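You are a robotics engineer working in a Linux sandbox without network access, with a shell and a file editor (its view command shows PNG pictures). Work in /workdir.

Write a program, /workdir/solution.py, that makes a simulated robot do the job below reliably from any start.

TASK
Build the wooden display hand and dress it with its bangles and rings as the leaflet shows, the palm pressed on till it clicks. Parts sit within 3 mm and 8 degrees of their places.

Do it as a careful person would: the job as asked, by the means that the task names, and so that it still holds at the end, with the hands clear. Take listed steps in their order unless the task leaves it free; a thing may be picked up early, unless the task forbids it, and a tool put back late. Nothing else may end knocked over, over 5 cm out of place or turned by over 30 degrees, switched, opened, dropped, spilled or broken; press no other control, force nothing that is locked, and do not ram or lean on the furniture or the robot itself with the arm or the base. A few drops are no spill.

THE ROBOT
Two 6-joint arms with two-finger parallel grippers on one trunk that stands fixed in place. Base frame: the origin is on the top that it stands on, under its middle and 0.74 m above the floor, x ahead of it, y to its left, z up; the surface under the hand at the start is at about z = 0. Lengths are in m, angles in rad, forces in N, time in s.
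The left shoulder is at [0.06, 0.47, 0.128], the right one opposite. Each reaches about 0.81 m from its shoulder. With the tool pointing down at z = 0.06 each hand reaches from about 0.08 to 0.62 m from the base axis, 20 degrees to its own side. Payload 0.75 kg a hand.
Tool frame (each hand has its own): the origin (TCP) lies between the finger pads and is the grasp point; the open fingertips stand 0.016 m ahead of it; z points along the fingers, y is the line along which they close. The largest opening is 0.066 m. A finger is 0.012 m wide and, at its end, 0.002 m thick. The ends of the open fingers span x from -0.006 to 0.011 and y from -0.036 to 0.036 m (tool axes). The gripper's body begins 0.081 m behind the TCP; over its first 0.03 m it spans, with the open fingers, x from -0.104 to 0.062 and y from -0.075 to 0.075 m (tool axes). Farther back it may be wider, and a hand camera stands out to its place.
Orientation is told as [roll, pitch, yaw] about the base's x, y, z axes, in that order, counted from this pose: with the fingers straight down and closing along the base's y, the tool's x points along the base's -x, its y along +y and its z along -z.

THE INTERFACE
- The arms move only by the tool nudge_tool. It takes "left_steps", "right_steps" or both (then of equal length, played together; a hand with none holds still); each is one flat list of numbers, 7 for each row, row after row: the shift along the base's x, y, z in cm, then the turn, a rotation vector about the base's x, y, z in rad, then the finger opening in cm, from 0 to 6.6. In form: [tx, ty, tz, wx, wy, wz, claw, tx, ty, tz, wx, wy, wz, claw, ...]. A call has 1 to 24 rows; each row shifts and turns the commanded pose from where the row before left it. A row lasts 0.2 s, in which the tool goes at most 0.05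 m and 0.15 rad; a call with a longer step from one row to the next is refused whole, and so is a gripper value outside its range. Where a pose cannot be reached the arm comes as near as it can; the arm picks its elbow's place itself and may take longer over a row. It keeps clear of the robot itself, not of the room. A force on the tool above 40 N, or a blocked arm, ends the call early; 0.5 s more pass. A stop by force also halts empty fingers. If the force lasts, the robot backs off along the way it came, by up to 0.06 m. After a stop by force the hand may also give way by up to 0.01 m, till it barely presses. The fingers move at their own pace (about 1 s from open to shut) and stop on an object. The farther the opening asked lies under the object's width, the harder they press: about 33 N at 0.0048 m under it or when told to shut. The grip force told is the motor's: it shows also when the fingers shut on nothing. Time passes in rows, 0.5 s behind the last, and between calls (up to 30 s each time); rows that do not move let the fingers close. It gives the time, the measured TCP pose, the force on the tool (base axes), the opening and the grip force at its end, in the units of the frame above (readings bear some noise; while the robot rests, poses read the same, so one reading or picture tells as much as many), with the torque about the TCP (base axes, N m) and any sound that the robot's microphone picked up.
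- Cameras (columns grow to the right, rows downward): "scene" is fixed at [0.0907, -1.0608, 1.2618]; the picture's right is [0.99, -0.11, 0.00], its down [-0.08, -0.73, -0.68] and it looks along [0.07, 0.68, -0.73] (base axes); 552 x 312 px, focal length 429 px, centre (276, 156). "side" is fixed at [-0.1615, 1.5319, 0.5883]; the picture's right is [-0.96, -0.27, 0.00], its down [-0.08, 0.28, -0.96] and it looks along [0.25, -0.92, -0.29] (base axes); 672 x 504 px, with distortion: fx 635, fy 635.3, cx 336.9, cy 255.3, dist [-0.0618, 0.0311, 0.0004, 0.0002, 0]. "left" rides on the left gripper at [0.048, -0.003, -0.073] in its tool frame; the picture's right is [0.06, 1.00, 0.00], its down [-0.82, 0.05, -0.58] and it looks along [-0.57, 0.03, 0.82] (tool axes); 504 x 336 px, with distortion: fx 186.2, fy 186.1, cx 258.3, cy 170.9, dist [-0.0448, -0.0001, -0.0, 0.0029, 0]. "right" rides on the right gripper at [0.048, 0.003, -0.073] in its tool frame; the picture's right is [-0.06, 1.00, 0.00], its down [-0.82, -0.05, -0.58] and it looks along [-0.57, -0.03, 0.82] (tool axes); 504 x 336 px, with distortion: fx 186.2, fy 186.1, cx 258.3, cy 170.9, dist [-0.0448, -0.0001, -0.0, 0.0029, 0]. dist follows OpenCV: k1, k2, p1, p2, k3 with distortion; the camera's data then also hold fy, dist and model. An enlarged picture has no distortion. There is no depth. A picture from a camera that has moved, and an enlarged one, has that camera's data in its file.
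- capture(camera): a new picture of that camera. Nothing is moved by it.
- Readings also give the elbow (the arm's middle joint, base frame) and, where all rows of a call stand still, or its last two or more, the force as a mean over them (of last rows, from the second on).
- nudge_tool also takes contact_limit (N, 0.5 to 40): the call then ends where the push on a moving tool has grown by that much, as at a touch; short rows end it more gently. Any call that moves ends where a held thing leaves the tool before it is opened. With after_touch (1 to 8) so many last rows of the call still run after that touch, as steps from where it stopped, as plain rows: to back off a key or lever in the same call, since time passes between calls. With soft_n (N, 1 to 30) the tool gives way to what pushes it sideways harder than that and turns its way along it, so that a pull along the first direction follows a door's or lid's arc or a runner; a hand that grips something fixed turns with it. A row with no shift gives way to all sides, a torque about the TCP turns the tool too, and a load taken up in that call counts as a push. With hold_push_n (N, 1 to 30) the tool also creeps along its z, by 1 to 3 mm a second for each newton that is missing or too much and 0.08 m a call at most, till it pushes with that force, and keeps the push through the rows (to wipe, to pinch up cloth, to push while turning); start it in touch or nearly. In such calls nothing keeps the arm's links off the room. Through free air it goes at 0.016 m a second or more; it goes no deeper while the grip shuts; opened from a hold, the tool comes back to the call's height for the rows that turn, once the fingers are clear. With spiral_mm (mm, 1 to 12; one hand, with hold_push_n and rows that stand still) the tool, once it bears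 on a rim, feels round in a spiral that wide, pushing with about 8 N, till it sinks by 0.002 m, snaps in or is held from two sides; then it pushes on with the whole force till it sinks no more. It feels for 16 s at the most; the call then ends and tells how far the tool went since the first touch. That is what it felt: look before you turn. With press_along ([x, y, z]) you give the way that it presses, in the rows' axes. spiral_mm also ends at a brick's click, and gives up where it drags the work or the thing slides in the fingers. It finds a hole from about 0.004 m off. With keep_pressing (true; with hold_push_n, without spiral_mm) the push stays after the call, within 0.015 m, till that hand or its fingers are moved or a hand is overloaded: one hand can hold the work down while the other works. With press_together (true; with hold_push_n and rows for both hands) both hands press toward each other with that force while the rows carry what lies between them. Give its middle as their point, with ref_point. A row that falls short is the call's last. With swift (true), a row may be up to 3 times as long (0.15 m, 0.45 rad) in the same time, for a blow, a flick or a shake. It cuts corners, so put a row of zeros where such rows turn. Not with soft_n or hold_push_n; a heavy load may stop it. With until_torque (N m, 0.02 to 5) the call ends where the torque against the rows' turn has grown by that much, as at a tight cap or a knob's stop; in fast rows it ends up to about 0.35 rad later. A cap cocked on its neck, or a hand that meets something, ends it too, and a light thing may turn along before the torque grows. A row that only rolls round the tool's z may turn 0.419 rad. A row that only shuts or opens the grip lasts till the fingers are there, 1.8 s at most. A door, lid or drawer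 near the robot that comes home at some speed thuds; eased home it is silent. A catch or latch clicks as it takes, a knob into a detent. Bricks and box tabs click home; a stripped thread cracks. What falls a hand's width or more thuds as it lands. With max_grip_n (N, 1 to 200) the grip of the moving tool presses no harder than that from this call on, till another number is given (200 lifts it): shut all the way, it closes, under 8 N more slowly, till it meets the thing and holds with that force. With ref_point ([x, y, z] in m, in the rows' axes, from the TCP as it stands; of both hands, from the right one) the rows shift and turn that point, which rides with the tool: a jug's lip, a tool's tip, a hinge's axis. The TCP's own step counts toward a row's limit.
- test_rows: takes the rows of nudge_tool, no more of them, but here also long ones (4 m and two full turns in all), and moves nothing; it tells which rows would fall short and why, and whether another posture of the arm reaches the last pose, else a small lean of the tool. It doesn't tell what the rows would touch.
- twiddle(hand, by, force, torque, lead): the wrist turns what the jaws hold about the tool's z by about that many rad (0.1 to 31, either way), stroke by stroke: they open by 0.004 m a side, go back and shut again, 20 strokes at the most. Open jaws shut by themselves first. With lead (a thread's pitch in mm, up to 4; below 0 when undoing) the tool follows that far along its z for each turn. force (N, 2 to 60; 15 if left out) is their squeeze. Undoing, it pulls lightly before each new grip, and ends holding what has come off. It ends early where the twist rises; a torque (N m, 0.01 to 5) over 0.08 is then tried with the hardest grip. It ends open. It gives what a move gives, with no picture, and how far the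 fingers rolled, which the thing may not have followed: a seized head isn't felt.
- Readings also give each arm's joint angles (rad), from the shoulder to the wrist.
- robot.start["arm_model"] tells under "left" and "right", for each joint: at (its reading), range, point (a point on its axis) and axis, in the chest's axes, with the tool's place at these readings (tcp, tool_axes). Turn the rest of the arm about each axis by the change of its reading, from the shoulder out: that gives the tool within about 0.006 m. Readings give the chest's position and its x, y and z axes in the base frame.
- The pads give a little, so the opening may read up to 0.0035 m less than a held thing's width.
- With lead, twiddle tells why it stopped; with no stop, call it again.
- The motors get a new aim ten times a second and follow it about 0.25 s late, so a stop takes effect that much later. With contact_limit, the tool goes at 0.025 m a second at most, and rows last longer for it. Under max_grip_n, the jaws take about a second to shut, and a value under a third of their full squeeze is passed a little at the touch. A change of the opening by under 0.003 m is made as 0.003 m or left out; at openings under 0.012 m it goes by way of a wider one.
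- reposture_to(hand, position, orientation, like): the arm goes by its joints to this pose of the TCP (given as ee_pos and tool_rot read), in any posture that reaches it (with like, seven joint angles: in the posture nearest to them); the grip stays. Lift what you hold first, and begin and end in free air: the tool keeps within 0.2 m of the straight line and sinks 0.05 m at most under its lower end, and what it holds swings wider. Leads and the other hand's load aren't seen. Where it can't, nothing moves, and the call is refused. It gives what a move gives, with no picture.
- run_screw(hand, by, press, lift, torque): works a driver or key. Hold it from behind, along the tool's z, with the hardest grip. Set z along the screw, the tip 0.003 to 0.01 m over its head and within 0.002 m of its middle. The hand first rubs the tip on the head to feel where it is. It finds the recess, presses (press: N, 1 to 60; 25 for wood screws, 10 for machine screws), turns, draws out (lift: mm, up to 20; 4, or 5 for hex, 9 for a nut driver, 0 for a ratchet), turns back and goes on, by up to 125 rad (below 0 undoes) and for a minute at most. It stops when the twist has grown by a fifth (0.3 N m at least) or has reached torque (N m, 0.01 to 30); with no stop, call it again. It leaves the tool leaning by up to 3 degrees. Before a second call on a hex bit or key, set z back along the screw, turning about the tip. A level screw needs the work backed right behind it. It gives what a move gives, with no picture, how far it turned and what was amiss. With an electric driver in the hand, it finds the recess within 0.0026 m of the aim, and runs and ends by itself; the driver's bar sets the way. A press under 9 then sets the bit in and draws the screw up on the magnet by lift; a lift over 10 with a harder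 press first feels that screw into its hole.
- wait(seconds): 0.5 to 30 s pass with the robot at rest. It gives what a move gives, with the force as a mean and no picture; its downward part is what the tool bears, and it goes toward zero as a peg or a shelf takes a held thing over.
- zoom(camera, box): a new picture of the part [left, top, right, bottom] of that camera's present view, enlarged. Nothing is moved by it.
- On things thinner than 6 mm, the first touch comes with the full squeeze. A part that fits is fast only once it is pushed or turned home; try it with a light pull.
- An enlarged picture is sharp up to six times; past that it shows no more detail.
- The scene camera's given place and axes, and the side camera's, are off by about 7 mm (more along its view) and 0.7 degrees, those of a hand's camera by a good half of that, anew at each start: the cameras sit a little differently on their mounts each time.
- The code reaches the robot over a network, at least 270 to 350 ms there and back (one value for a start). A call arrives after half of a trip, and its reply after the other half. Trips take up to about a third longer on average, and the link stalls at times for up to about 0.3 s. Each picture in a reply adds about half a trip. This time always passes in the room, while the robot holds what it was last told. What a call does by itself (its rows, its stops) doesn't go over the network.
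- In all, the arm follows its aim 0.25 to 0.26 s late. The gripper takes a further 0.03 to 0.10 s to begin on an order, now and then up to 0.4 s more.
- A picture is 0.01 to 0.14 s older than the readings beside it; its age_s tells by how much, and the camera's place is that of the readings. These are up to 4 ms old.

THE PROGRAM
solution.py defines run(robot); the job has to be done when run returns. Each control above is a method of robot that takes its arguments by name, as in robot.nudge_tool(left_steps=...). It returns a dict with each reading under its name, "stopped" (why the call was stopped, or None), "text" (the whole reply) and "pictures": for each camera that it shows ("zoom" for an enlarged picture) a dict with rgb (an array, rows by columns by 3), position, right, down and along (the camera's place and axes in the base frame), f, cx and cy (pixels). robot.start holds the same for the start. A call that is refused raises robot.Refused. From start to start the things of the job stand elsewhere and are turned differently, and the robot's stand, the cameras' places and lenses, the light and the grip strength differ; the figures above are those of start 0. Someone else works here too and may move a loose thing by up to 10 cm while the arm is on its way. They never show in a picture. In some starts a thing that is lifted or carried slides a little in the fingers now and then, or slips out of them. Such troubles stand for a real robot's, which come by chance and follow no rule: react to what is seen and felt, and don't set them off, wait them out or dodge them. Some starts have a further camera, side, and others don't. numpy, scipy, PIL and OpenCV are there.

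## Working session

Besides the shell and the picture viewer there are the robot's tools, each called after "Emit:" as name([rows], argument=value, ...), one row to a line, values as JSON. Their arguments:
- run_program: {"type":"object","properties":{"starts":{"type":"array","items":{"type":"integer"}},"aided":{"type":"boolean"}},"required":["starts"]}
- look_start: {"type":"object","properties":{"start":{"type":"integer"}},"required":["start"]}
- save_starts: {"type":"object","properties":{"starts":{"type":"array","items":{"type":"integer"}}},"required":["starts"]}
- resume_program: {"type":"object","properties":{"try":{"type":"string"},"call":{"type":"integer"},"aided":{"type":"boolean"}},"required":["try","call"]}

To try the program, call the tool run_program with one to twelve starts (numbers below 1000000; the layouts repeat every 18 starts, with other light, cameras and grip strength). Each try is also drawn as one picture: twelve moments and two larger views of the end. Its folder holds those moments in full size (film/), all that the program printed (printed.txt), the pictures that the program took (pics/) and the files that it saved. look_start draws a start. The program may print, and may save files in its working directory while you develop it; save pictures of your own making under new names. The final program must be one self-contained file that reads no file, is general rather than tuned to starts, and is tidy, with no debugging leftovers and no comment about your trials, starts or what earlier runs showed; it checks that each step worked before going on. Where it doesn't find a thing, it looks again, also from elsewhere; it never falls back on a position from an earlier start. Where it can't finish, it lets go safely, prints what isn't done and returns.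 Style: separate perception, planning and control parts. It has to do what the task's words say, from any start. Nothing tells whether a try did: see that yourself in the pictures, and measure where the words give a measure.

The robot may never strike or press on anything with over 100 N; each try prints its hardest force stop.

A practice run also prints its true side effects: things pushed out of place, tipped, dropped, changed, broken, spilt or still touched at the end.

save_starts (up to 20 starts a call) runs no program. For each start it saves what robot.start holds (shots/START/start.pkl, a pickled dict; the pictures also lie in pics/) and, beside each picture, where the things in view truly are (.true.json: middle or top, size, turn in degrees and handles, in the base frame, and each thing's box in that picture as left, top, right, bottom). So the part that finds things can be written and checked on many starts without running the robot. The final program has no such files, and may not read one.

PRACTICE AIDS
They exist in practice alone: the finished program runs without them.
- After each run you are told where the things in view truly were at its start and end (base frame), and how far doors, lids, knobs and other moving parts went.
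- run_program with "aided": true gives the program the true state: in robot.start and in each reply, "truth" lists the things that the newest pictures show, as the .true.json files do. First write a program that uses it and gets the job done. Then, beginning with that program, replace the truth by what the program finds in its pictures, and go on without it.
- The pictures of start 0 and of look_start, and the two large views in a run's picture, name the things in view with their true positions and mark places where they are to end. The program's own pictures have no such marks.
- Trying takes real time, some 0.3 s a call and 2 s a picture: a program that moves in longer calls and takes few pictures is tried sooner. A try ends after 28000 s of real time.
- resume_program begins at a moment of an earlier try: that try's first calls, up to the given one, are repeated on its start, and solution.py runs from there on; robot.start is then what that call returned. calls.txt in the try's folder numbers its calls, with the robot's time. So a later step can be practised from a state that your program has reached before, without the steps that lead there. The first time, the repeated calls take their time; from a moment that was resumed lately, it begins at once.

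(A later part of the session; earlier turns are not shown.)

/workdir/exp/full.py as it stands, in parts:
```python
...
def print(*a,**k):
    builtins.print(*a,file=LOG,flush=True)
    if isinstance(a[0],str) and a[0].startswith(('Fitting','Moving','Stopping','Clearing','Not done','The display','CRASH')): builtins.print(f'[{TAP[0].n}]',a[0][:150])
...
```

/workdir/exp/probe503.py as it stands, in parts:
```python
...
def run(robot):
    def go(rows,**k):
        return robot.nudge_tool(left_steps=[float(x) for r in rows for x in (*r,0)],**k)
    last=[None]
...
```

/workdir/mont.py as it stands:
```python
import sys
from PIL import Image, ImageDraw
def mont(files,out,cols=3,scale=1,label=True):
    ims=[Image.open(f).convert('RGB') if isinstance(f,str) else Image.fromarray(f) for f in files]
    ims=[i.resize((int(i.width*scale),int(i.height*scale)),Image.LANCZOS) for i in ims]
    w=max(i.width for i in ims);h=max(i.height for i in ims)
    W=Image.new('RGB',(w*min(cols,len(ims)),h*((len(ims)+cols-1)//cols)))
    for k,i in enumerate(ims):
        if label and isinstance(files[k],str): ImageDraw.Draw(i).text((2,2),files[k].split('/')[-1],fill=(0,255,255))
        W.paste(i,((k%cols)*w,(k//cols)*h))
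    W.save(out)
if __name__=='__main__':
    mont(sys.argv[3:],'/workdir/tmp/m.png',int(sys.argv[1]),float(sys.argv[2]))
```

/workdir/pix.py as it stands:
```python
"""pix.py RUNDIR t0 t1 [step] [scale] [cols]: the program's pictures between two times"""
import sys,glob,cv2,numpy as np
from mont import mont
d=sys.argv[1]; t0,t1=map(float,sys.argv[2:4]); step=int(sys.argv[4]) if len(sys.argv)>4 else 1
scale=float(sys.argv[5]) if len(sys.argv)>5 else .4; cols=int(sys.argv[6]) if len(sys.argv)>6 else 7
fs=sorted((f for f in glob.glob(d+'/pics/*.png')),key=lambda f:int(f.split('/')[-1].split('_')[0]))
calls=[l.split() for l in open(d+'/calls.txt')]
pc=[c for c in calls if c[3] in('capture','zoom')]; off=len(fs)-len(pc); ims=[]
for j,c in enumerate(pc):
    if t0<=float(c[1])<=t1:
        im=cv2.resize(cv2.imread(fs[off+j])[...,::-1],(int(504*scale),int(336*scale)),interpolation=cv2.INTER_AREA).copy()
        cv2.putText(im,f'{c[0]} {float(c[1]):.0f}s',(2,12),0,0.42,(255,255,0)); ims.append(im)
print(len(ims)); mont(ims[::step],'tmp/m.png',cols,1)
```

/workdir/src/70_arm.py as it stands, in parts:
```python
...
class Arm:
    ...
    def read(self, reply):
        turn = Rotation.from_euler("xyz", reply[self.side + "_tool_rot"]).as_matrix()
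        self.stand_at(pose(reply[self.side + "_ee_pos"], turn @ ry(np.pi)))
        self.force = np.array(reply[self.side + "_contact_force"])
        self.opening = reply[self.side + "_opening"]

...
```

View /workdir/runs/057_start522/film.png

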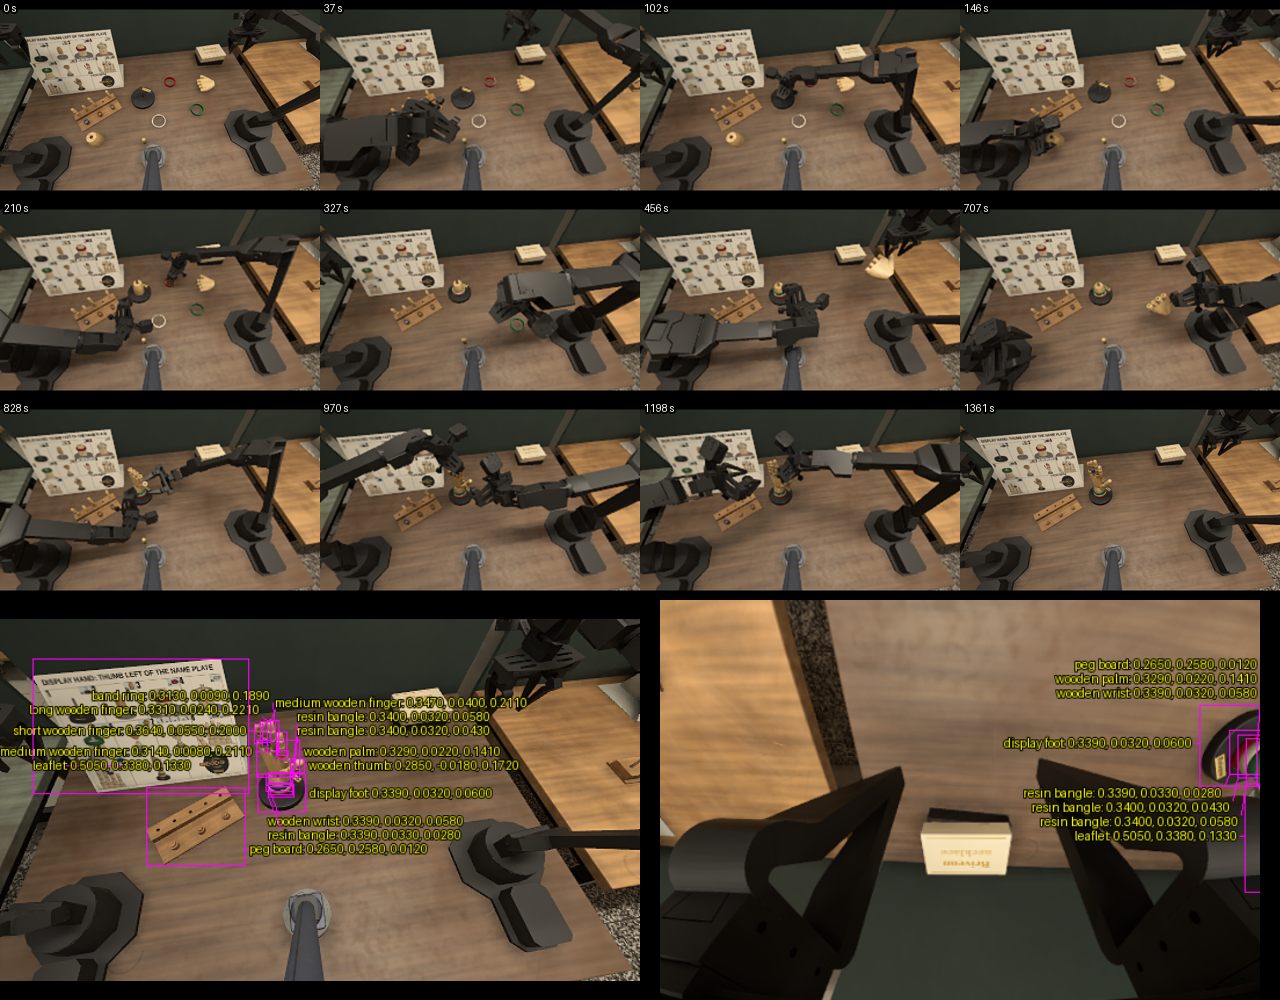

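```bash
cd /workdir && cat src/55_eyes.py src/57_finder.py
```

```text
# ======================================================================================
# Perception: following the known things
# ======================================================================================

LEAST_SUPPORT = {"leaflet": 0.96, "case": 0.86, **dict.fromkeys(BANGLES, 0.68)}


class Eyes:
    """Takes pictures and keeps the belief in step with them."""

    def __init__(self, robot, arms, belief):
        self.robot, self.arms, self.belief = robot, arms, belief
        self.lenses, self.mounts = {}, {}
        for side, arm in arms.items():
            data = robot.start["pictures"][side]
            self.lenses[side] = data
            self.mounts[side] = inverse(arm.pose) @ camera_pose(data)
            belief.put(side + " camera", side, self.mounts[side], spread(3.5, 0.35))
            belief.put(side + " jaws", side, np.eye(4), spread(0.2, 0.1))

    def picture(self, side, points=None, margin=0.02):
        """A picture of a hand's camera, enlarged around the points if any are given."""
        lens = self.lenses[side]
        if points is None:
            data = self.robot.capture(camera=side)["pictures"][side]
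        else:
            size = np.array(lens["rgb"].shape[1::-1], float)
            seen = apply(inverse(self.belief.pose(side + " camera")), points)
            depth = np.maximum(seen[:, 2:], 0.03)
            rays = np.clip(seen[:, :2] / depth, -2, 2)
            pixels = rays * (1 + lens["dist"][0] * norm(rays)[:, None] ** 2) * lens["f"] + (lens["cx"], lens["cy"])
            pad = margin * lens["f"] / depth
            low, high = np.maximum((pixels - pad).min(0), 0), np.minimum((pixels + pad).max(0), size)
            half = size * np.clip(((high - low) / size).max(), 1 / 5, 0.95) / 2
            middle = np.clip((low + high) / 2, half, size - half)
            box = [round(float(x), 1) for x in (*(middle - half), *(middle + half))]
            data = self.robot.zoom(camera=side, box=box)["pictures"]["zoom"]
        arm, camera, mount = self.arms[side], camera_pose(data), self.mounts[side]
        self.mounts[side] = stepped(mount, 0.15 * step_between(mount, inverse(arm.pose) @ camera))
        arm.stand_at(camera @ inverse(self.mounts[side]))
        self.belief.age()
        return Picture(data, side + " camera")

    def in_view(self, camera, but=()):
        """All shapes that may hide something, with their poses in the camera."""
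        view = inverse(self.belief.pose(camera))
        shapes = [(KIT[name].shape, view @ self.belief.pose(name)) for name in self.belief.things() if name not in but]
        for side, arm in self.arms.items():
            hand = view @ self.belief.pose(side)
            shapes.append((jaws_shape(arm.opening, (72, 65, 52, 0)), hand))
            if camera != side + " camera":
                shapes.append((GRIPPER_BODY, hand))
        return shapes

    def fit(self, picture, name):
        camera = picture.camera
        return Fit(picture, KIT[name].shape, self.belief.between(camera, name), self.belief.doubt(camera, name),
                   self.in_view(camera, [name]))

    def track(self, picture, name):
        """Fit a thing where it is believed, or else where it shows clearly better if it has been moved or has slid."""
        belief, fit = self.belief, self.fit(picture, name)
        if fit.share < 0.3 or fit.support > 0.93 and fit.surprise < 4:
            return fit
        cov, parent = belief.cov.copy(), belief.parents[name]
        if parent in self.arms:
            belief.loosen(name, spread(3, 5), TIP)
        else:
            belief.loosen(name, spread((1, 1, 0.4), 2) if parent else spread((12, 12, 0.3), (0.2, 0.2, 8)))
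        moved = self.fit(picture, name)
        better = moved.score > 1.1 * fit.score or fit.surprise > 4
        if better and moved.support > LEAST_SUPPORT.get(name, 0.85):
            return moved
        belief.cov = cov
        return fit

    def accept(self, name, fit, least):
        seen = fit.support >= least and (fit.share >= 0.15 or len(fit.outline) > 40) and fit.surprise < 7
        if seen:
            self.belief.absorb(name, fit)
        return seen

    def confirm(self, picture, name, least=0.55):
        """Whether the picture shows the thing about where it is believed; if so the belief is sharpened."""
        return self.accept(name, self.track(picture, name), least)

    def follow_stand(self, picture, name):
        """Find a thing and all that it rests on again; they may have given a little. A glimpse of a bearer counts."""
        belief, bearers = self.belief, self.belief.bearers(name)
        belief.loosen([*bearers, name][0], spread((0.3, 0.3, 0), (0, 0, 0.15)))
        belief.loosen(name, spread((0.15, 0.15, 0.03), 0.1))
        for bearer in bearers:
            fit = self.track(picture, bearer)
            if not self.accept(bearer, fit, 0.55) and fit.support > 0.9 and fit.surprise < 4:
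                belief.absorb(bearer, fit)
        return self.confirm(picture, name)

    def look(self, side, name, margin=0.02, least=0.55):
        """Whether a close picture shows the thing about where it is believed."""
        picture = self.picture(side, apply(self.belief.pose(name), KIT[name].skin), margin)
        return self.confirm(picture, name, least)

    def find_jaws(self, picture, side):
        """Learn how a camera stands to a hand from the jaws in its view."""
        name, camera = side + " jaws", picture.camera
        fit = Fit(picture, jaws_shape(self.arms[side].opening, (42, 0)), self.belief.between(camera, name),
                  self.belief.doubt(camera, name))
        if fit.support > 0.88:
            self.belief.absorb(name, fit)
        return fit.support > 0.88


# ======================================================================================
# Perception: finding things
# ======================================================================================

DECKS = {"board": np.array([(x, y, z) for x in (-80, -27, 27, 80) for y, z in ((-40, 5), (-4, 5), (33.5, 22))]) * MM,
         "foot": oval(50, 50, FOOT_TOP, 6) * MM}


def resting_poses(name, leans=()):
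    """The ways in which a thing can rest on the table, each with the turns that look different."""
    tilts = (95, -95) if name == "palm" else (0, 90) if KIT[name].girth < 0.03 else (0,)
    for tilt in (*tilts, *leans):
        R = rx(tilt * DEG)
        rest = pose(UP * max(-(KIT[name].shape.corners @ R[2]).min(), 0), R)
        yaws = np.arange(0, 360, 15) if tilt or name in ("foot", "board", "case") else [0]
        yield [pose((0, 0, 0), rz(yaw * DEG)) @ rest for yaw in yaws]


def centred(name, rest, spot):
    """A resting pose, shifted so that the thing's middle lies over a spot."""
    return shifted(rest, (spot - apply(rest, KIT[name].shape.middle)) * (1, 1, 0))


class Finder:
    """Finds the things whose places are not known."""

    def __init__(self, belief, eyes):
        self.belief, self.eyes = belief, eyes
        belief.missing = ["leaflet", "foot", "board", "palm", "wrist", *BANGLES, "case"]
        self.redness, self.leads, self.followed = {}, [], []
        self.cells = np.array([(x, y, 0) for x in np.arange(-0.1, 0.66, 0.05) for y in np.arange(-0.55, 0.56, 0.05)])
        self.seen = np.zeros(len(self.cells), bool)

    def miss(self, name):
        self.belief.missing = sorted({*self.belief.missing, name}, key=lambda name: (-KIT[name].girth, name))
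        self.start_over()

    def start_over(self):
        self.seen[:], self.leads, self.followed = False, [], []

    def next_target(self, around):
        """Where to look next: at the unseen table around a point, then at patches that could not be made out."""
        unseen = self.cells[~self.seen]
        if len(unseen):
            target = unseen[((cdist(unseen, unseen) < 0.12) @ np.exp(-norm(unseen - around) / 0.12)).argmax()]
            self.seen |= norm(self.cells - target) < 0.06
            return target
        for name, spot in self.leads:
            if name in self.belief.missing and all(norm(spot - other) > 0.06 for other in self.followed):
                self.followed.append(spot)
                return spot if len(self.followed) < 6 else None
        return None

    def best_guess(self, picture, name, parent, guesses, deviations, share=0.55):
        """The best fit that starts from one of the guessed poses, and that guess. Unlikely fits count for nothing."""
        belief, camera = self.belief, picture.camera
        view, doubt = belief.between(camera, parent), belief.doubt(camera, parent)
        others = self.eyes.in_view(camera, [name])
        fits = []
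        for guess in guesses:
            A, own = adjoint(inverse(guess)), adjoint(pose((0, 0, 0), guess[:3, :3].T)) * deviations
            fit = Fit(picture, KIT[name].shape, view @ guess, A @ doubt @ A.T + own @ own.T, others)
            if fit.share < share or fit.surprise > 5:
                fit.support, fit.score = 0.0, -np.inf
            fits.append((fit, guess))
        return max(fits, key=lambda pair: pair[0].score)

    def locate(self, picture, name, guesses):
        """Believe the thing on the table if a guess leads to a good fit. Only a sure fit also corrects the arm."""
        turn = 7 if len(guesses) > 1 else 0
        level, loose = spread((30, 30, 0.3), (0.2, 0.2, turn)), spread((40, 40, 15), (3, 3, turn))
        fit, guess = self.best_guess(picture, name, None, guesses, loose if name in SCENERY else level)
        if fit.support < LEAST_SUPPORT.get(name, 0.8):
            return False
        mask = picture.silhouette(KIT[name].shape, fit.placed)
        if picture.clutter(picture.surroundings(mask)) > 0.45:
            return False
        if name in BANGLES and not self.same_bangle(name, picture, mask):
            return False
        self.belief.put(name, None, guess, loose if name in SCENERY or fit.support < 0.88 else level)
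        self.belief.absorb(name, fit)
        if name == "foot" and not self.face_foot(picture):
            return False
        self.belief.missing.remove(name)
        return True

    def same_bangle(self, name, picture, mask):
        """Whether a bangle is nearest in colour to the one that was first given this name."""
        redness = np.tanh(tint(picture, mask)[1] / 0.3)
        self.redness.setdefault(name, redness)
        return min(self.redness, key=lambda other: abs(self.redness[other] - redness)) == name

    def recognise(self, side, name):
        """Whether a close picture shows a thing about where it is believed."""
        picture = self.eyes.picture(side, apply(self.belief.pose(name), KIT[name].skin))
        return self.eyes.confirm(picture, name, 0.7) and (name != "foot" or self.face_foot(picture))

    def face_foot(self, picture):
        """Turn the believed foot to where its bright name plate shows."""
        belief, angles = self.belief, np.arange(0, 360, 2) * DEG
        circle = np.c_[50.2 * np.sin(angles), -50.2 * np.cos(angles), np.full(180, FOOT_TOP)] * MM
        pixels = picture.project(apply(belief.between(picture.camera, "foot"), circle))
        tones = picture.across(picture.tones, pixels, pixels, [0])[:, 0]
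        brass = (tones[:, 0] + 2 * tones[:, 2]) * picture.holds(pixels)
        brass = np.convolve(np.r_[brass[-14:], brass, brass[:14]], np.ones(29) / 29, "valid")
        if brass.max() < np.median(brass) + 60:
            return False
        belief.turn("foot", angles[brass.argmax()])
        belief.loosen("foot", spread(0, (0, 0, 8)))
        return self.eyes.confirm(picture, "foot")

    def on_bearer(self, side, name, seat):
        """Whether a part shows on its bearer, near its seat or else higher up, and not where its like is."""
        belief, bearer = self.belief, seat.bearer
        guesses = [seat.lifted(height) for height in np.arange(0, seat.entry, 0.003)]
        points = [apply(belief.pose(bearer) @ T, KIT[name].skin) for T in (seat.lifted(-0.015), guesses[-1])]
        picture = self.eyes.picture(side, np.vstack(points))
        self.eyes.follow_stand(picture, seat.stand)
        likes = [belief.between(picture.camera, other) for other in belief.resting_on(bearer)
                 if other != name and KIT[other].shape is KIT[name].shape]
        aside, near = (0.4, 5) if name in DIGITS else (0.8, 2)
        play = spread((aside, aside, 1.5), (2.5, 2.5, 2.5 if name == "palm" else 0))
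        for some in filter(None, (guesses[:near], guesses[:1], guesses[near:])):
            fit, guess = self.best_guess(picture, name, bearer, some, play, 0.25)
            if fit.support >= 0.7 and all(norm((fit.placed - T)[:3, 3]) > 0.005 for T in likes):
                belief.put(name, bearer, guess, play)
                belief.absorb(name, fit)
                return True
        return False

    def on_deck(self, side, name, deck, room):
        """Whether a small part that is missing shows lying on the board or on the foot."""
        belief = self.belief
        picture = self.eyes.picture(side, apply(belief.pose(deck), KIT[deck].skin))
        self.eyes.confirm(picture, deck)
        rests = [rest for some in resting_poses(name, () if name in DIGITS else (35,)) for rest in some[::2]]
        play, found = spread((14, 14, 2.5), (6, 6, 12)), []
        for spot in DECKS[deck]:
            guesses = [shifted(centred(name, rest, spot), UP * spot[2]) for rest in rests]
            fit, guess = self.best_guess(picture, name, deck, guesses, play)
            middle = apply(belief.pose(picture.camera) @ fit.placed, KIT[name].shape.middle)
            if fit.support >= 0.8 and room.distances(middle[None])[0] > 0.001:
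                found.append((fit, guess))
        if found:
            fit, guess = max(found, key=lambda pair: pair[0].score)
            belief.put(name, deck, guess, play)
            belief.absorb(name, fit)
            belief.missing.remove(name)
        return bool(found)

    def sort_bangles(self):
        found = sorted(BANGLES, key=self.redness.get, reverse=True)
        self.belief.rename(found, BANGLES)
        self.redness = {new: self.redness[old] for old, new in zip(found, BANGLES)}

    def read_board(self, side):
        """Tell the fingers on the board apart by their lengths, and the rings by their colours."""
        belief = self.belief
        picture = self.eyes.picture(side, apply(belief.pose("board"), block(110, 52, 0, 100).reshape(-1, 3) * MM), 0.01)
        if not self.eyes.confirm(picture, "board", 0.7):
            return False
        play, holes = spread((0.4, 0.4, 0.2), (1, 1, 0)), [pose(np.array(hole) * MM) for hole in BOARD_HOLES]
        fits = [[self.best_guess(picture, name, "board", [hole], play)[0] for hole in holes] for name in FINGERS]
        _, places = linear_sum_assignment([[-max(fit.score, 0) for fit in row] for row in fits])
        places[[0, 2]] = np.sort(places[[0, 2]])
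        if min(row[k].support for row, k in zip(fits, places)) < 0.7:
            return False
        for name, k in zip(FINGERS, places):
            belief.put(name, "board", holes[k], play)
        rings = [name for name, _, _ in RINGS]
        for name, post in zip(rings, BOARD_POSTS):
            belief.put(name, "board", pose(np.array(post) * MM), spread((0.6, 0.6, 0.2), 0.2))
        if not all(self.eyes.confirm(picture, name) for name in rings):
            return False
        masks = {name: picture.silhouette(RING, belief.between(picture.camera, name)) for name in rings}
        belief.rename(sorted(rings, key=lambda name: -tint(picture, masks[name])[2]), rings)
        return True

    def check(self, picture, room):
        """Follow the known things on the table in a wide picture. Returns those that plainly are not there."""
        belief, gone = self.belief, []
        eye = belief.pose(picture.camera)[:3, 3]
        for name in sorted(belief.things(), key=lambda name: -KIT[name].girth):
            if belief.parents[name] is None and name not in SCENERY and KIT[name].girth > 0.02:
                fit, middle = self.eyes.track(picture, name), belief.middle(name)
                self.eyes.accept(name, fit, 0.85)
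                plain = fit.share > 0.7 and norm(eye - middle) < 0.4 and room.sees(eye, middle, KIT[name].shape.radius)
                if plain and fit.support < 0.35:
                    gone.append(name)
        return gone

    def scan(self, side, room):
        """Take a wide picture, check the known things in it and look for the missing ones."""
        belief, eyes, camera = self.belief, self.eyes, side + " camera"
        picture = eyes.picture(side)
        eyes.find_jaws(picture, side)
        self.check(picture, room)
        if "leaflet" in belief.missing:
            self.locate(picture, "leaflet", [pose((x, y, 0), rz(yaw * DEG)) for x in (0.52, 0.6)
                                             for y in np.arange(-0.45, 0.5, 0.1) for yaw in (-105, -90, -75)])
        view = TableView(picture, belief.pose(camera))
        view.cover(jaws_shape(belief.arms[side].opening, (90, 65, 52, 0)), belief.between(camera, side), 6)
        view.cover_balls(room.balls)
        self.seen |= view.shows(self.cells) | (room.distances(self.cells) < 0.02)
        covered = set()
        for name in [name for name in belief.missing if name != "leaflet"]:
            for known in set(belief.things()) - covered:
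                view.cover(KIT[known].shape, belief.between(camera, known), 3)
                covered.add(known)
            self.examine(side, name, view, room)

    def examine(self, side, name, view, room):
        """Look closely at each patch that may be the thing."""
        shape, rests = KIT[name].shape, list(resting_poses(name))
        height = FOOT_TOP * MM if name == "foot" else apply(rests[0][0], shape.middle)[2]
        for spot in view.spots(KIT[name], height):
            if room.distances(spot[None])[0] < 0 or any(norm(spot - lead) < 1e-6 for _, lead in self.leads):
                continue
            picture = self.eyes.picture(side, spot[None], 1.1 * shape.radius + 0.015)
            for rest in rests:
                if self.locate(picture, name, [centred(name, T, spot) for T in rest]):
                    return
            self.leads.append((name, spot))
```

```bash
cd /workdir && python3 pix.py runs/057_start522 385 480 1 0.45 6 && awk '$2>=385 && $2<=480' runs/057_start522/calls.txt | tr '\n' ';' | sed 's/nudge_tool/n/g; s/ s / /g'
```

```text
24
238 386.2 n;239 386.4 capture;240 387.0 zoom;241 388.9 n;242 389.2 zoom;243 390.6 n;244 391.8 n;245 393.8 n;246 395.1 n;247 397.3 n;248 398.9 n;249 399.2 zoom;250 403.3 n;251 407.1 n;252 410.9 n;253 414.5 n;254 419.0 n;255 419.3 zoom;256 419.7 zoom;257 422.0 n;258 422.3 zoom;259 422.7 zoom;260 424.4 n;261 425.6 n;262 427.4 n;263 427.7 zoom;264 428.2 zoom;265 431.0 n;266 431.3 zoom;267 431.8 zoom;268 433.6 n;269 433.9 zoom;270 434.3 zoom;271 436.2 n;272 436.5 zoom;273 436.9 zoom;274 438.8 n;275 441.2 n;276 441.5 zoom;277 444.1 n;278 444.4 zoom;279 450.7 n;280 456.0 n;281 456.3 zoom;282 458.7 n;283 459.0 zoom;284 463.3 n;285 466.5 n;286 466.9 zoom;287 469.8 n;288 470.1 zoom;289 472.6 n;290 473.0 zoom;291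 477.5 n;292 477.8 zoom;
```

View /workdir/tmp/m.png

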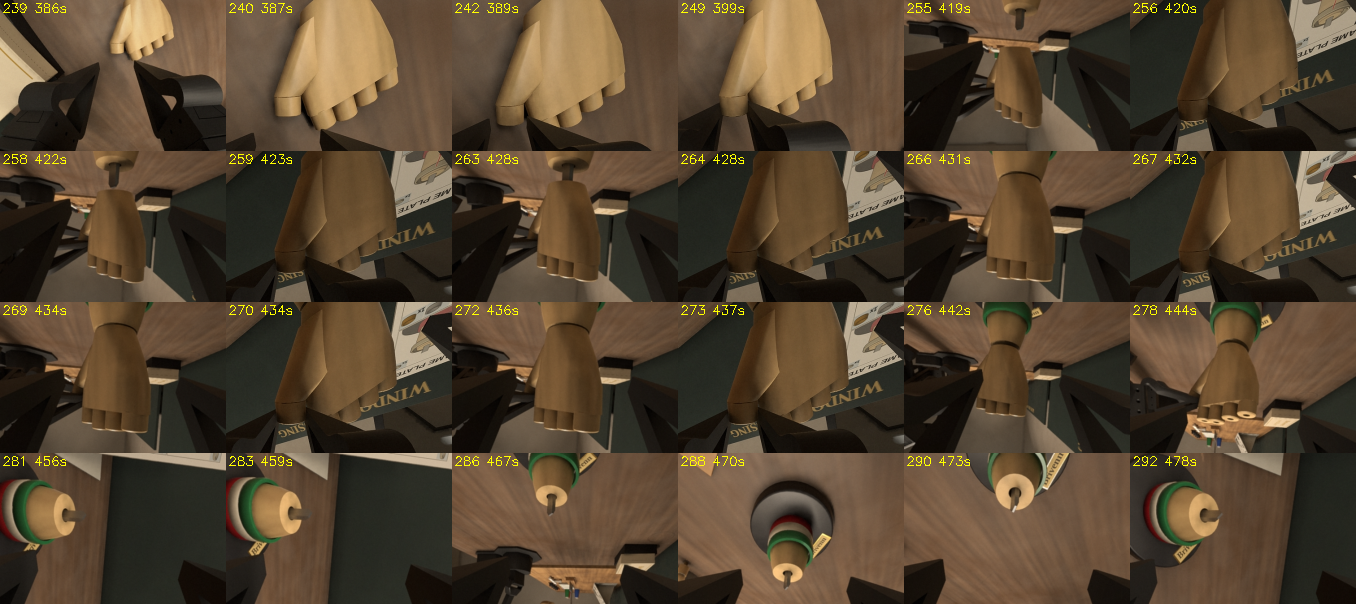

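```bash
cd /workdir && ls runs/057_start522/film; python3 - <<'E'
import glob,cv2
from mont import mont
d='runs/057_start522'
fs=sorted((f for f in glob.glob(d+'/pics/*.png')),key=lambda f:int(f.split('/')[-1].split('_')[0]))
calls=[l.split() for l in open(d+'/calls.txt')]
pc=[c for c in calls if c[3] in('capture','zoom')]; off=len(fs)-len(pc)
ims=[cv2.imread(fs[off+j])[...,::-1].copy() for j,c in enumerate(pc) if int(c[0]) in (272,273,276,278)]
f=sorted(glob.glob(d+'/film/*'))[6]; print(f)
x=cv2.imread(f)[...,::-1]; print(x.shape); h,w=x.shape[:2]
ims.append(cv2.resize(x[:h//2,w*6//10:],(504,336)))
mont(ims,'tmp/m.png',3,1)
E
cat src/60_room.py | head -90
```

```text
00_0s.png
01_37s.png
02_102s.png
03_146s.png
04_210s.png
05_327s.png
06_456s.png
07_707s.png
08_828s.png
09_970s.png
10_1198s.png
11_1361s.png
runs/057_start522/film/06_456s.png
(400, 640, 3)
# ======================================================================================
# Planning: free space, paths and viewpoints
# ======================================================================================

OPEN = 0.066
BODY_BALLS = np.array([*[(x, y, -88, 17) for x in (-9, 7) for y in range(-63, 64, 21)],
                       (30, 0, -89, 12), (47, 0, -85, 16), (-12, 0, -120, 34), (-8, 0, -155, 34), (-58, 0, -122, 22),
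                       *[(x, y, z, 22) for x, z in ((-80, -121), (-99, -112)) for y in (-10, 10)]]) * MM
MAST_BALLS = np.vstack([np.linspace((0, 0, 0.06, 0.032), (-0.17, 0, 0.55, 0.032), 18), (-0.12, 0, 0.63, 0.08)])
JAW_BACKS = (0.7, 5, 10, 16, 24, 34, 46, 60, 76)
NIMBLE = np.r_[np.repeat(np.interp(JAW_BACKS, (10, 76), (4, 1.5)), 8), np.ones(len(BODY_BALLS))]


def hand_balls(opening):
    """Balls (x, y, z, radius) that fill the jaws and the gripper's body, in the tool's frame."""
    balls = []
    for back in JAW_BACKS:
        low, high, inner, thick = jaw_section(min(back, 65))
        for x in np.linspace(low + thick / 4, high - thick / 4, 4):
            balls += [(x, side * (opening / MM / 2 + inner + thick / 2), JAW_TIP - back, thick / 2) for side in (1, -1)]
    return np.vstack([np.array(balls) * MM, BODY_BALLS])


def moved_balls(T, balls):
    return np.c_[apply(T, balls[:, :3]), balls[:, 3]]


def arm_balls(points):
    """Balls along the upper arm, then along the forearm."""
    return np.vstack([np.c_[np.linspace(points[1], points[2], 8), np.full(8, 0.048)],
                      np.c_[np.linspace(points[2], points[3], 9)[1:], np.full(8, 0.036)]])


def ball_gaps(a, b):
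    return (cdist(a[:, :3], b[:, :3]) - b[:, 3]).min(1, initial=1.0) - a[:, 3]


def other_side(side):
    return "left" if side == "right" else "right"


class Room:
    """What one arm has to keep clear of, as believed now."""

    def __init__(self, belief, side, opening=None, ignore=(), alone=False, reserved=()):
        self.kin = belief.arms[side].kin
        self.hand = hand_balls(belief.arms[side].opening if opening is None else opening)
        self.load = np.zeros((0, 4))
        placed = [(np.eye(4), solid) for solid in self.furniture(belief)]
        for name in belief.things():
            if name in ignore:
                continue
            if belief.root(name) == side:
                skin = apply(belief.between(side, name), KIT[name].skin)
                self.load = np.vstack([self.load, np.c_[skin, np.zeros(len(skin))]])
            else:
                T = levelled(belief.pose(name)) if name in SCENERY else belief.pose(name)
                placed += [(T, solid) for solid in KIT[name].solids]
        views = np.array([inverse(T @ solid.local) for T, solid in placed])
        self.turns, self.shifts = views[:, :3, :3].reshape(-1, 3).T, views[:, :3, 3]
        self.sizes = np.array([solid.sizes for _, solid in placed])
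        lowest = (apply(belief.pose(side), np.vstack([self.hand, self.load])[:, :3]))[:, 2].min()
        self.floor = np.clip(lowest - 0.03, 0, ROD_TOP * MM) if belief.lacks_parts() else 0
        mate, self.mate = belief.arms[other_side(side)], np.zeros((0, 4))
        for joints in [] if alone else [belief.true_joints(mate.side), *reserved]:
            T, points, _ = mate.kin.chain(joints)
            self.mate = np.vstack([self.mate, moved_balls(T, hand_balls(mate.opening))[::3], arm_balls(points)])
        self.mate[:, 3] += np.minimum(0.6 * self.mate[:, 3], 0.012)
        self.balls = np.vstack([MAST_BALLS, self.mate])

    @staticmethod
    def furniture(belief):
        """The robot's own stands and the screen behind the table; until found, wherever the leaflet may be."""
        solids = [drum(48, 0, 75)]
        for arm in belief.arms.values():
            x, y, _ = arm.kin.shoulder / MM
            solids += [drum(110, 0, 22, at=pose((x, y, 0))), drum(72, 0, 95, at=pose((x, y, 0))),
                       Solid(75, 60, 0, 70, at=pose((x - 130, y, 0)))]
        if "leaflet" in belief:
            back = max(belief.pose("leaflet")[0, 3] / MM + 105, 660)
            return solids + [Solid(50, 900, 0, 480, at=pose((back + 50, 0, 0)))]
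        return solids + [Solid(50, 900, 0, 480, at=pose((710, 0, 0))), Solid(100, 450, 0, 270, at=pose((610, 250, 0)))]

    def distances(self, points):
        p = np.abs((points @ self.turns).reshape(len(points), -1, 3) + self.shifts) - self.sizes[:, :3]
        flat = np.hypot(*np.maximum(p[..., :2], 0).T).T + np.minimum(p[..., :2].max(2), 0) - self.sizes[:, 3]
        flat = np.maximum(flat, -flat - self.sizes[:, 4])
        return (np.hypot(np.maximum(flat, 0), np.maximum(p[..., 2], 0))
                + np.minimum(np.maximum(flat, p[..., 2]), 0)).min(1)
```

View /workdir/tmp/m.png

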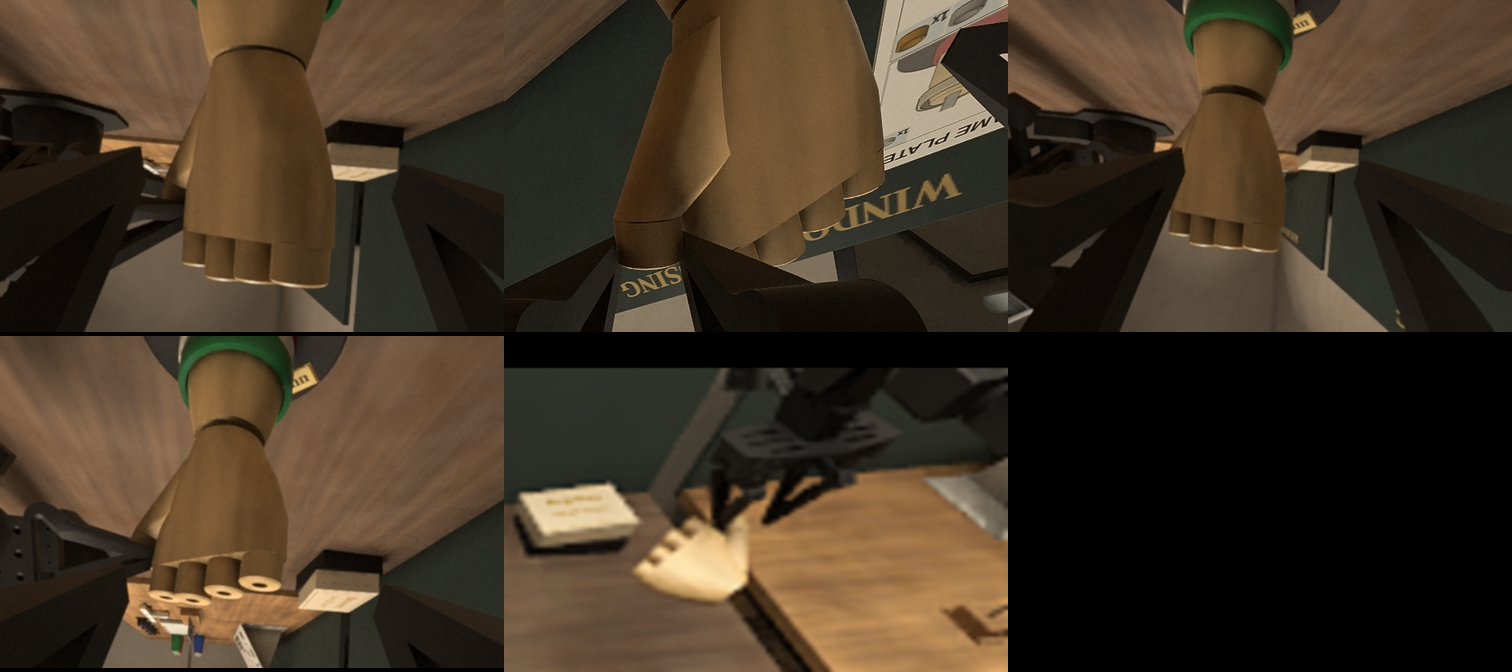

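```bash
cd /workdir; diff bak/solution052.py bak/solution057.py | grep -c '^[<>]'; cat > palmrel.py <<'E'
"""palmrel.py RUNDIR...: pictures round the 5th release (the palm's)"""
import sys,glob,cv2,re
from mont import mont
ims=[]
for d in sys.argv[1:]:
    d='runs/'+d
    fs=sorted((f for f in glob.glob(d+'/pics/*.png')),key=lambda f:int(f.split('/')[-1].split('_')[0]))
    calls=[l.split() for l in open(d+'/calls.txt')]
    pc=[int(c[0]) for c in calls if c[3] in('capture','zoom')]; off=len(fs)-len(pc)
    s=''.join(c[3][0] for c in calls)
    rel=[m.start()+1 for m in re.finditer('(?=zznzznnz[nc])',s)]
    k=rel[4]+3; print(d,rel[:7],'release call',k+2,calls[k+1][1], round(float(calls[k+1][1])-float(calls[k][1]),1))
    for c in (k,k+1,k+4):
        im=cv2.resize(cv2.imread(fs[off+pc.index(c)])[...,::-1],(252,168),interpolation=cv2.INTER_AREA).copy()
        cv2.putText(im,f'{d[5:8]}_{d.split("start")[1]} {c}',(2,12),0,0.42,(255,255,0)); ims.append(im)
mont(ims,'tmp/m.png',6,1)
E
python3 palmrel.py 057_start522 052_start504 057_start519 052_start501 057_start523 052_start505 057_start506 057_start507 057_start508 057_start520
```

```text
22
runs/057_start522 [137, 179, 230, 269, 456, 519, 558] release call 461 828.4 1.9
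runs/052_start504 [126, 161, 196, 234, 271, 321, 354] release call 276 442.4 1.9
runs/057_start519 [121, 153, 188, 246, 288] release call 293 494.5 2.2
runs/052_start501 [221, 252, 294, 342, 375, 413, 444] release call 380 600.2 1.8Traceback (most recent call last):
  File "/workdir/palmrel.py", line 12, in <module>
    k=rel[4]+3; print(d,rel[:7],'release call',k+2,calls[k+1][1], round(float(calls[k+1][1])-float(calls[k][1]),1))
      ~~~^^^
IndexError: list index out of range
```

View /workdir/tmp/m.png

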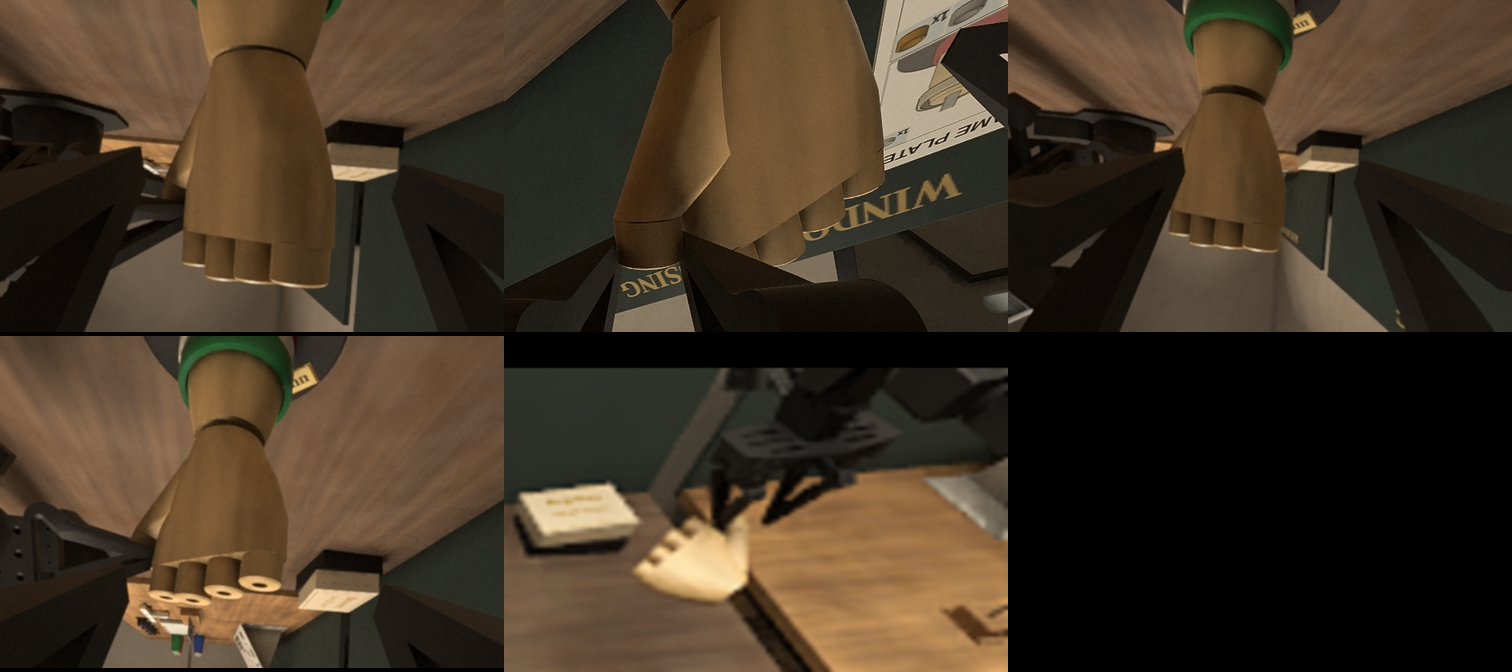

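```bash
cd /workdir && cat > palmrel.py <<'E'
"""palmrel.py RUNDIR[:n]...: pictures round the n-th release (the palm's)"""
import sys,glob,cv2,re
from mont import mont
ims=[]
for a in sys.argv[1:]:
    d,_,n=a.partition(':'); d='runs/'+d
    fs=sorted((f for f in glob.glob(d+'/pics/*.png')),key=lambda f:int(f.split('/')[-1].split('_')[0]))
    calls=[l.split() for l in open(d+'/calls.txt')]
    pc=[int(c[0]) for c in calls if c[3] in('capture','zoom')]; off=len(fs)-len(pc)
    s=''.join(c[3][0] for c in calls)
    rel=[m.start()+1 for m in re.finditer('(?=zznnz[nc])',s)]
    rel=[r for r in rel if r>80]
    k=rel[int(n or 4)]; print(d,rel[:7],'release call',k+2,calls[k+1][1], round(float(calls[k+1][1])-float(calls[k][1]),1))
    for c in (k,k+1,k+4):
        im=cv2.resize(cv2.imread(fs[off+pc.index(c)])[...,::-1],(252,168),interpolation=cv2.INTER_AREA).copy()
        cv2.putText(im,f'{d[5:8]}_{d.split("start")[1]} {c}',(2,12),0,0.42,(255,255,0)); ims.append(im)
mont(ims,'tmp/m.png',6,1)
E
python3 palmrel.py 057_start522 052_start504 057_start519 052_start501 057_start523 052_start505 057_start506 057_start507 057_start508 057_start520
```

```text
runs/057_start522 [140, 182, 233, 272, 407, 459, 522] release call 409 728.0 6.3
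runs/052_start504 [129, 164, 199, 237, 274, 324, 357] release call 276 442.4 1.9
runs/057_start519 [124, 156, 191, 249, 291] release call 293 494.5 2.2
runs/052_start501 [224, 255, 297, 345, 378, 416, 447] release call 380 600.2 1.8Traceback (most recent call last):
  File "/workdir/palmrel.py", line 13, in <module>
    k=rel[int(n or 4)]; print(d,rel[:7],'release call',k+2,calls[k+1][1], round(float(calls[k+1][1])-float(calls[k][1]),1))
      ~~~^^^^^^^^^^^^^
IndexError: list index out of range
```

View /workdir/tmp/m.png

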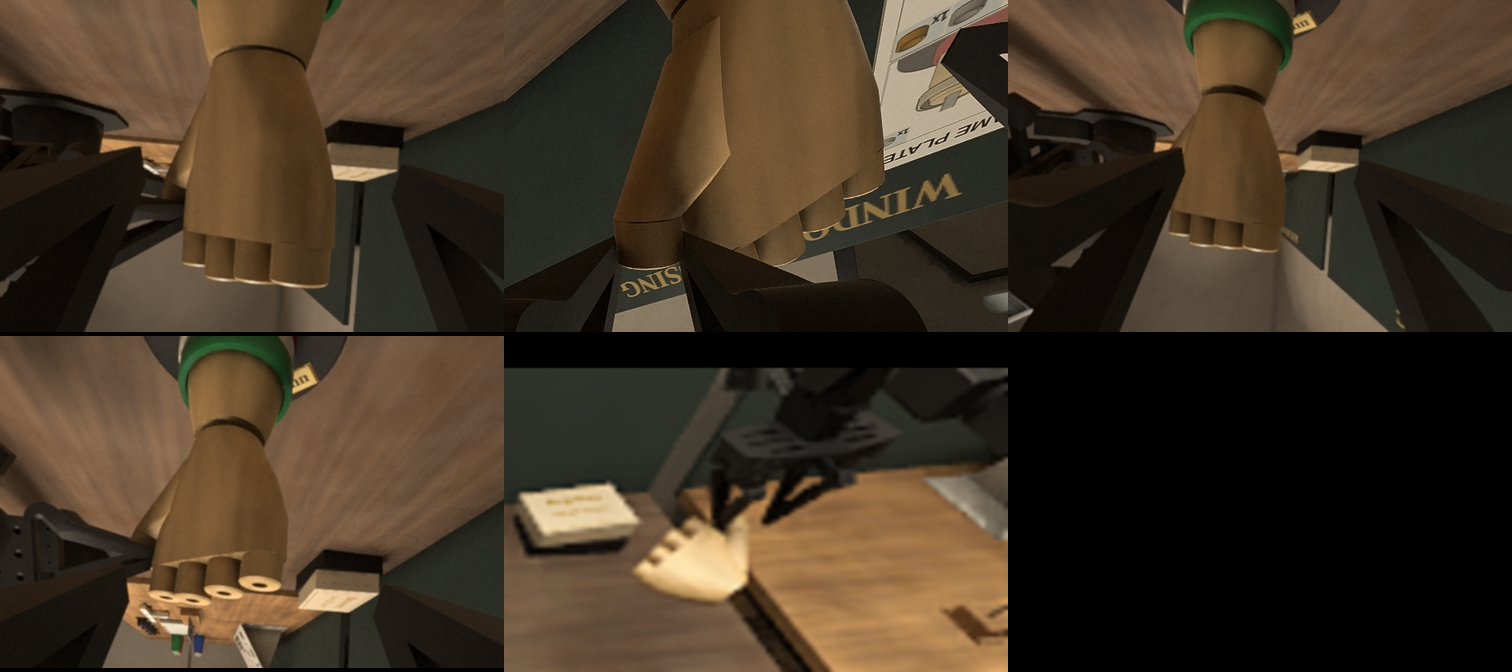

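```bash
cd /workdir && python3 - <<'E'
import re
s=open('palmrel.py').read()
s=s.replace("'(?=zznnz[nc])'","'(?=(?<=zzn)zznn+(z[nc]|c))'")
open('palmrel.py','w').write(s)
E
python3 palmrel.py 057_start522 052_start504 057_start519 052_start501 057_start523 052_start505 057_start506 057_start507 057_start508 057_start520
```

```text
runs/057_start522 [104, 140, 182, 233, 272, 459, 522] release call 274 438.8 1.9
runs/052_start504 [129, 164, 199, 237, 274, 324, 357] release call 276 442.4 1.9
runs/057_start519 [124, 156, 191, 249, 291] release call 293 494.5 2.2
runs/052_start501 [157, 191, 224, 255, 297, 345, 378] release call 299 470.5 1.9
runs/057_start523 [116, 152, 182, 217, 259, 652, 907] release call 261 402.0 2.0
runs/052_start505 [120, 160, 195, 233, 269, 359, 397] release call 271 418.1 1.9
runs/057_start506 [119, 156, 192, 225, 267, 512, 1163] release call 269 429.9 1.9
runs/057_start507 [129, 166, 202, 235, 280, 339, 404] release call 282 452.8 1.9
runs/057_start508 [149, 185, 220, 259, 300, 359, 390] release call 302 499.4 2.9
runs/057_start520 [116, 151, 187, 224, 265, 312, 355] release call 267 443.6 2.0
```

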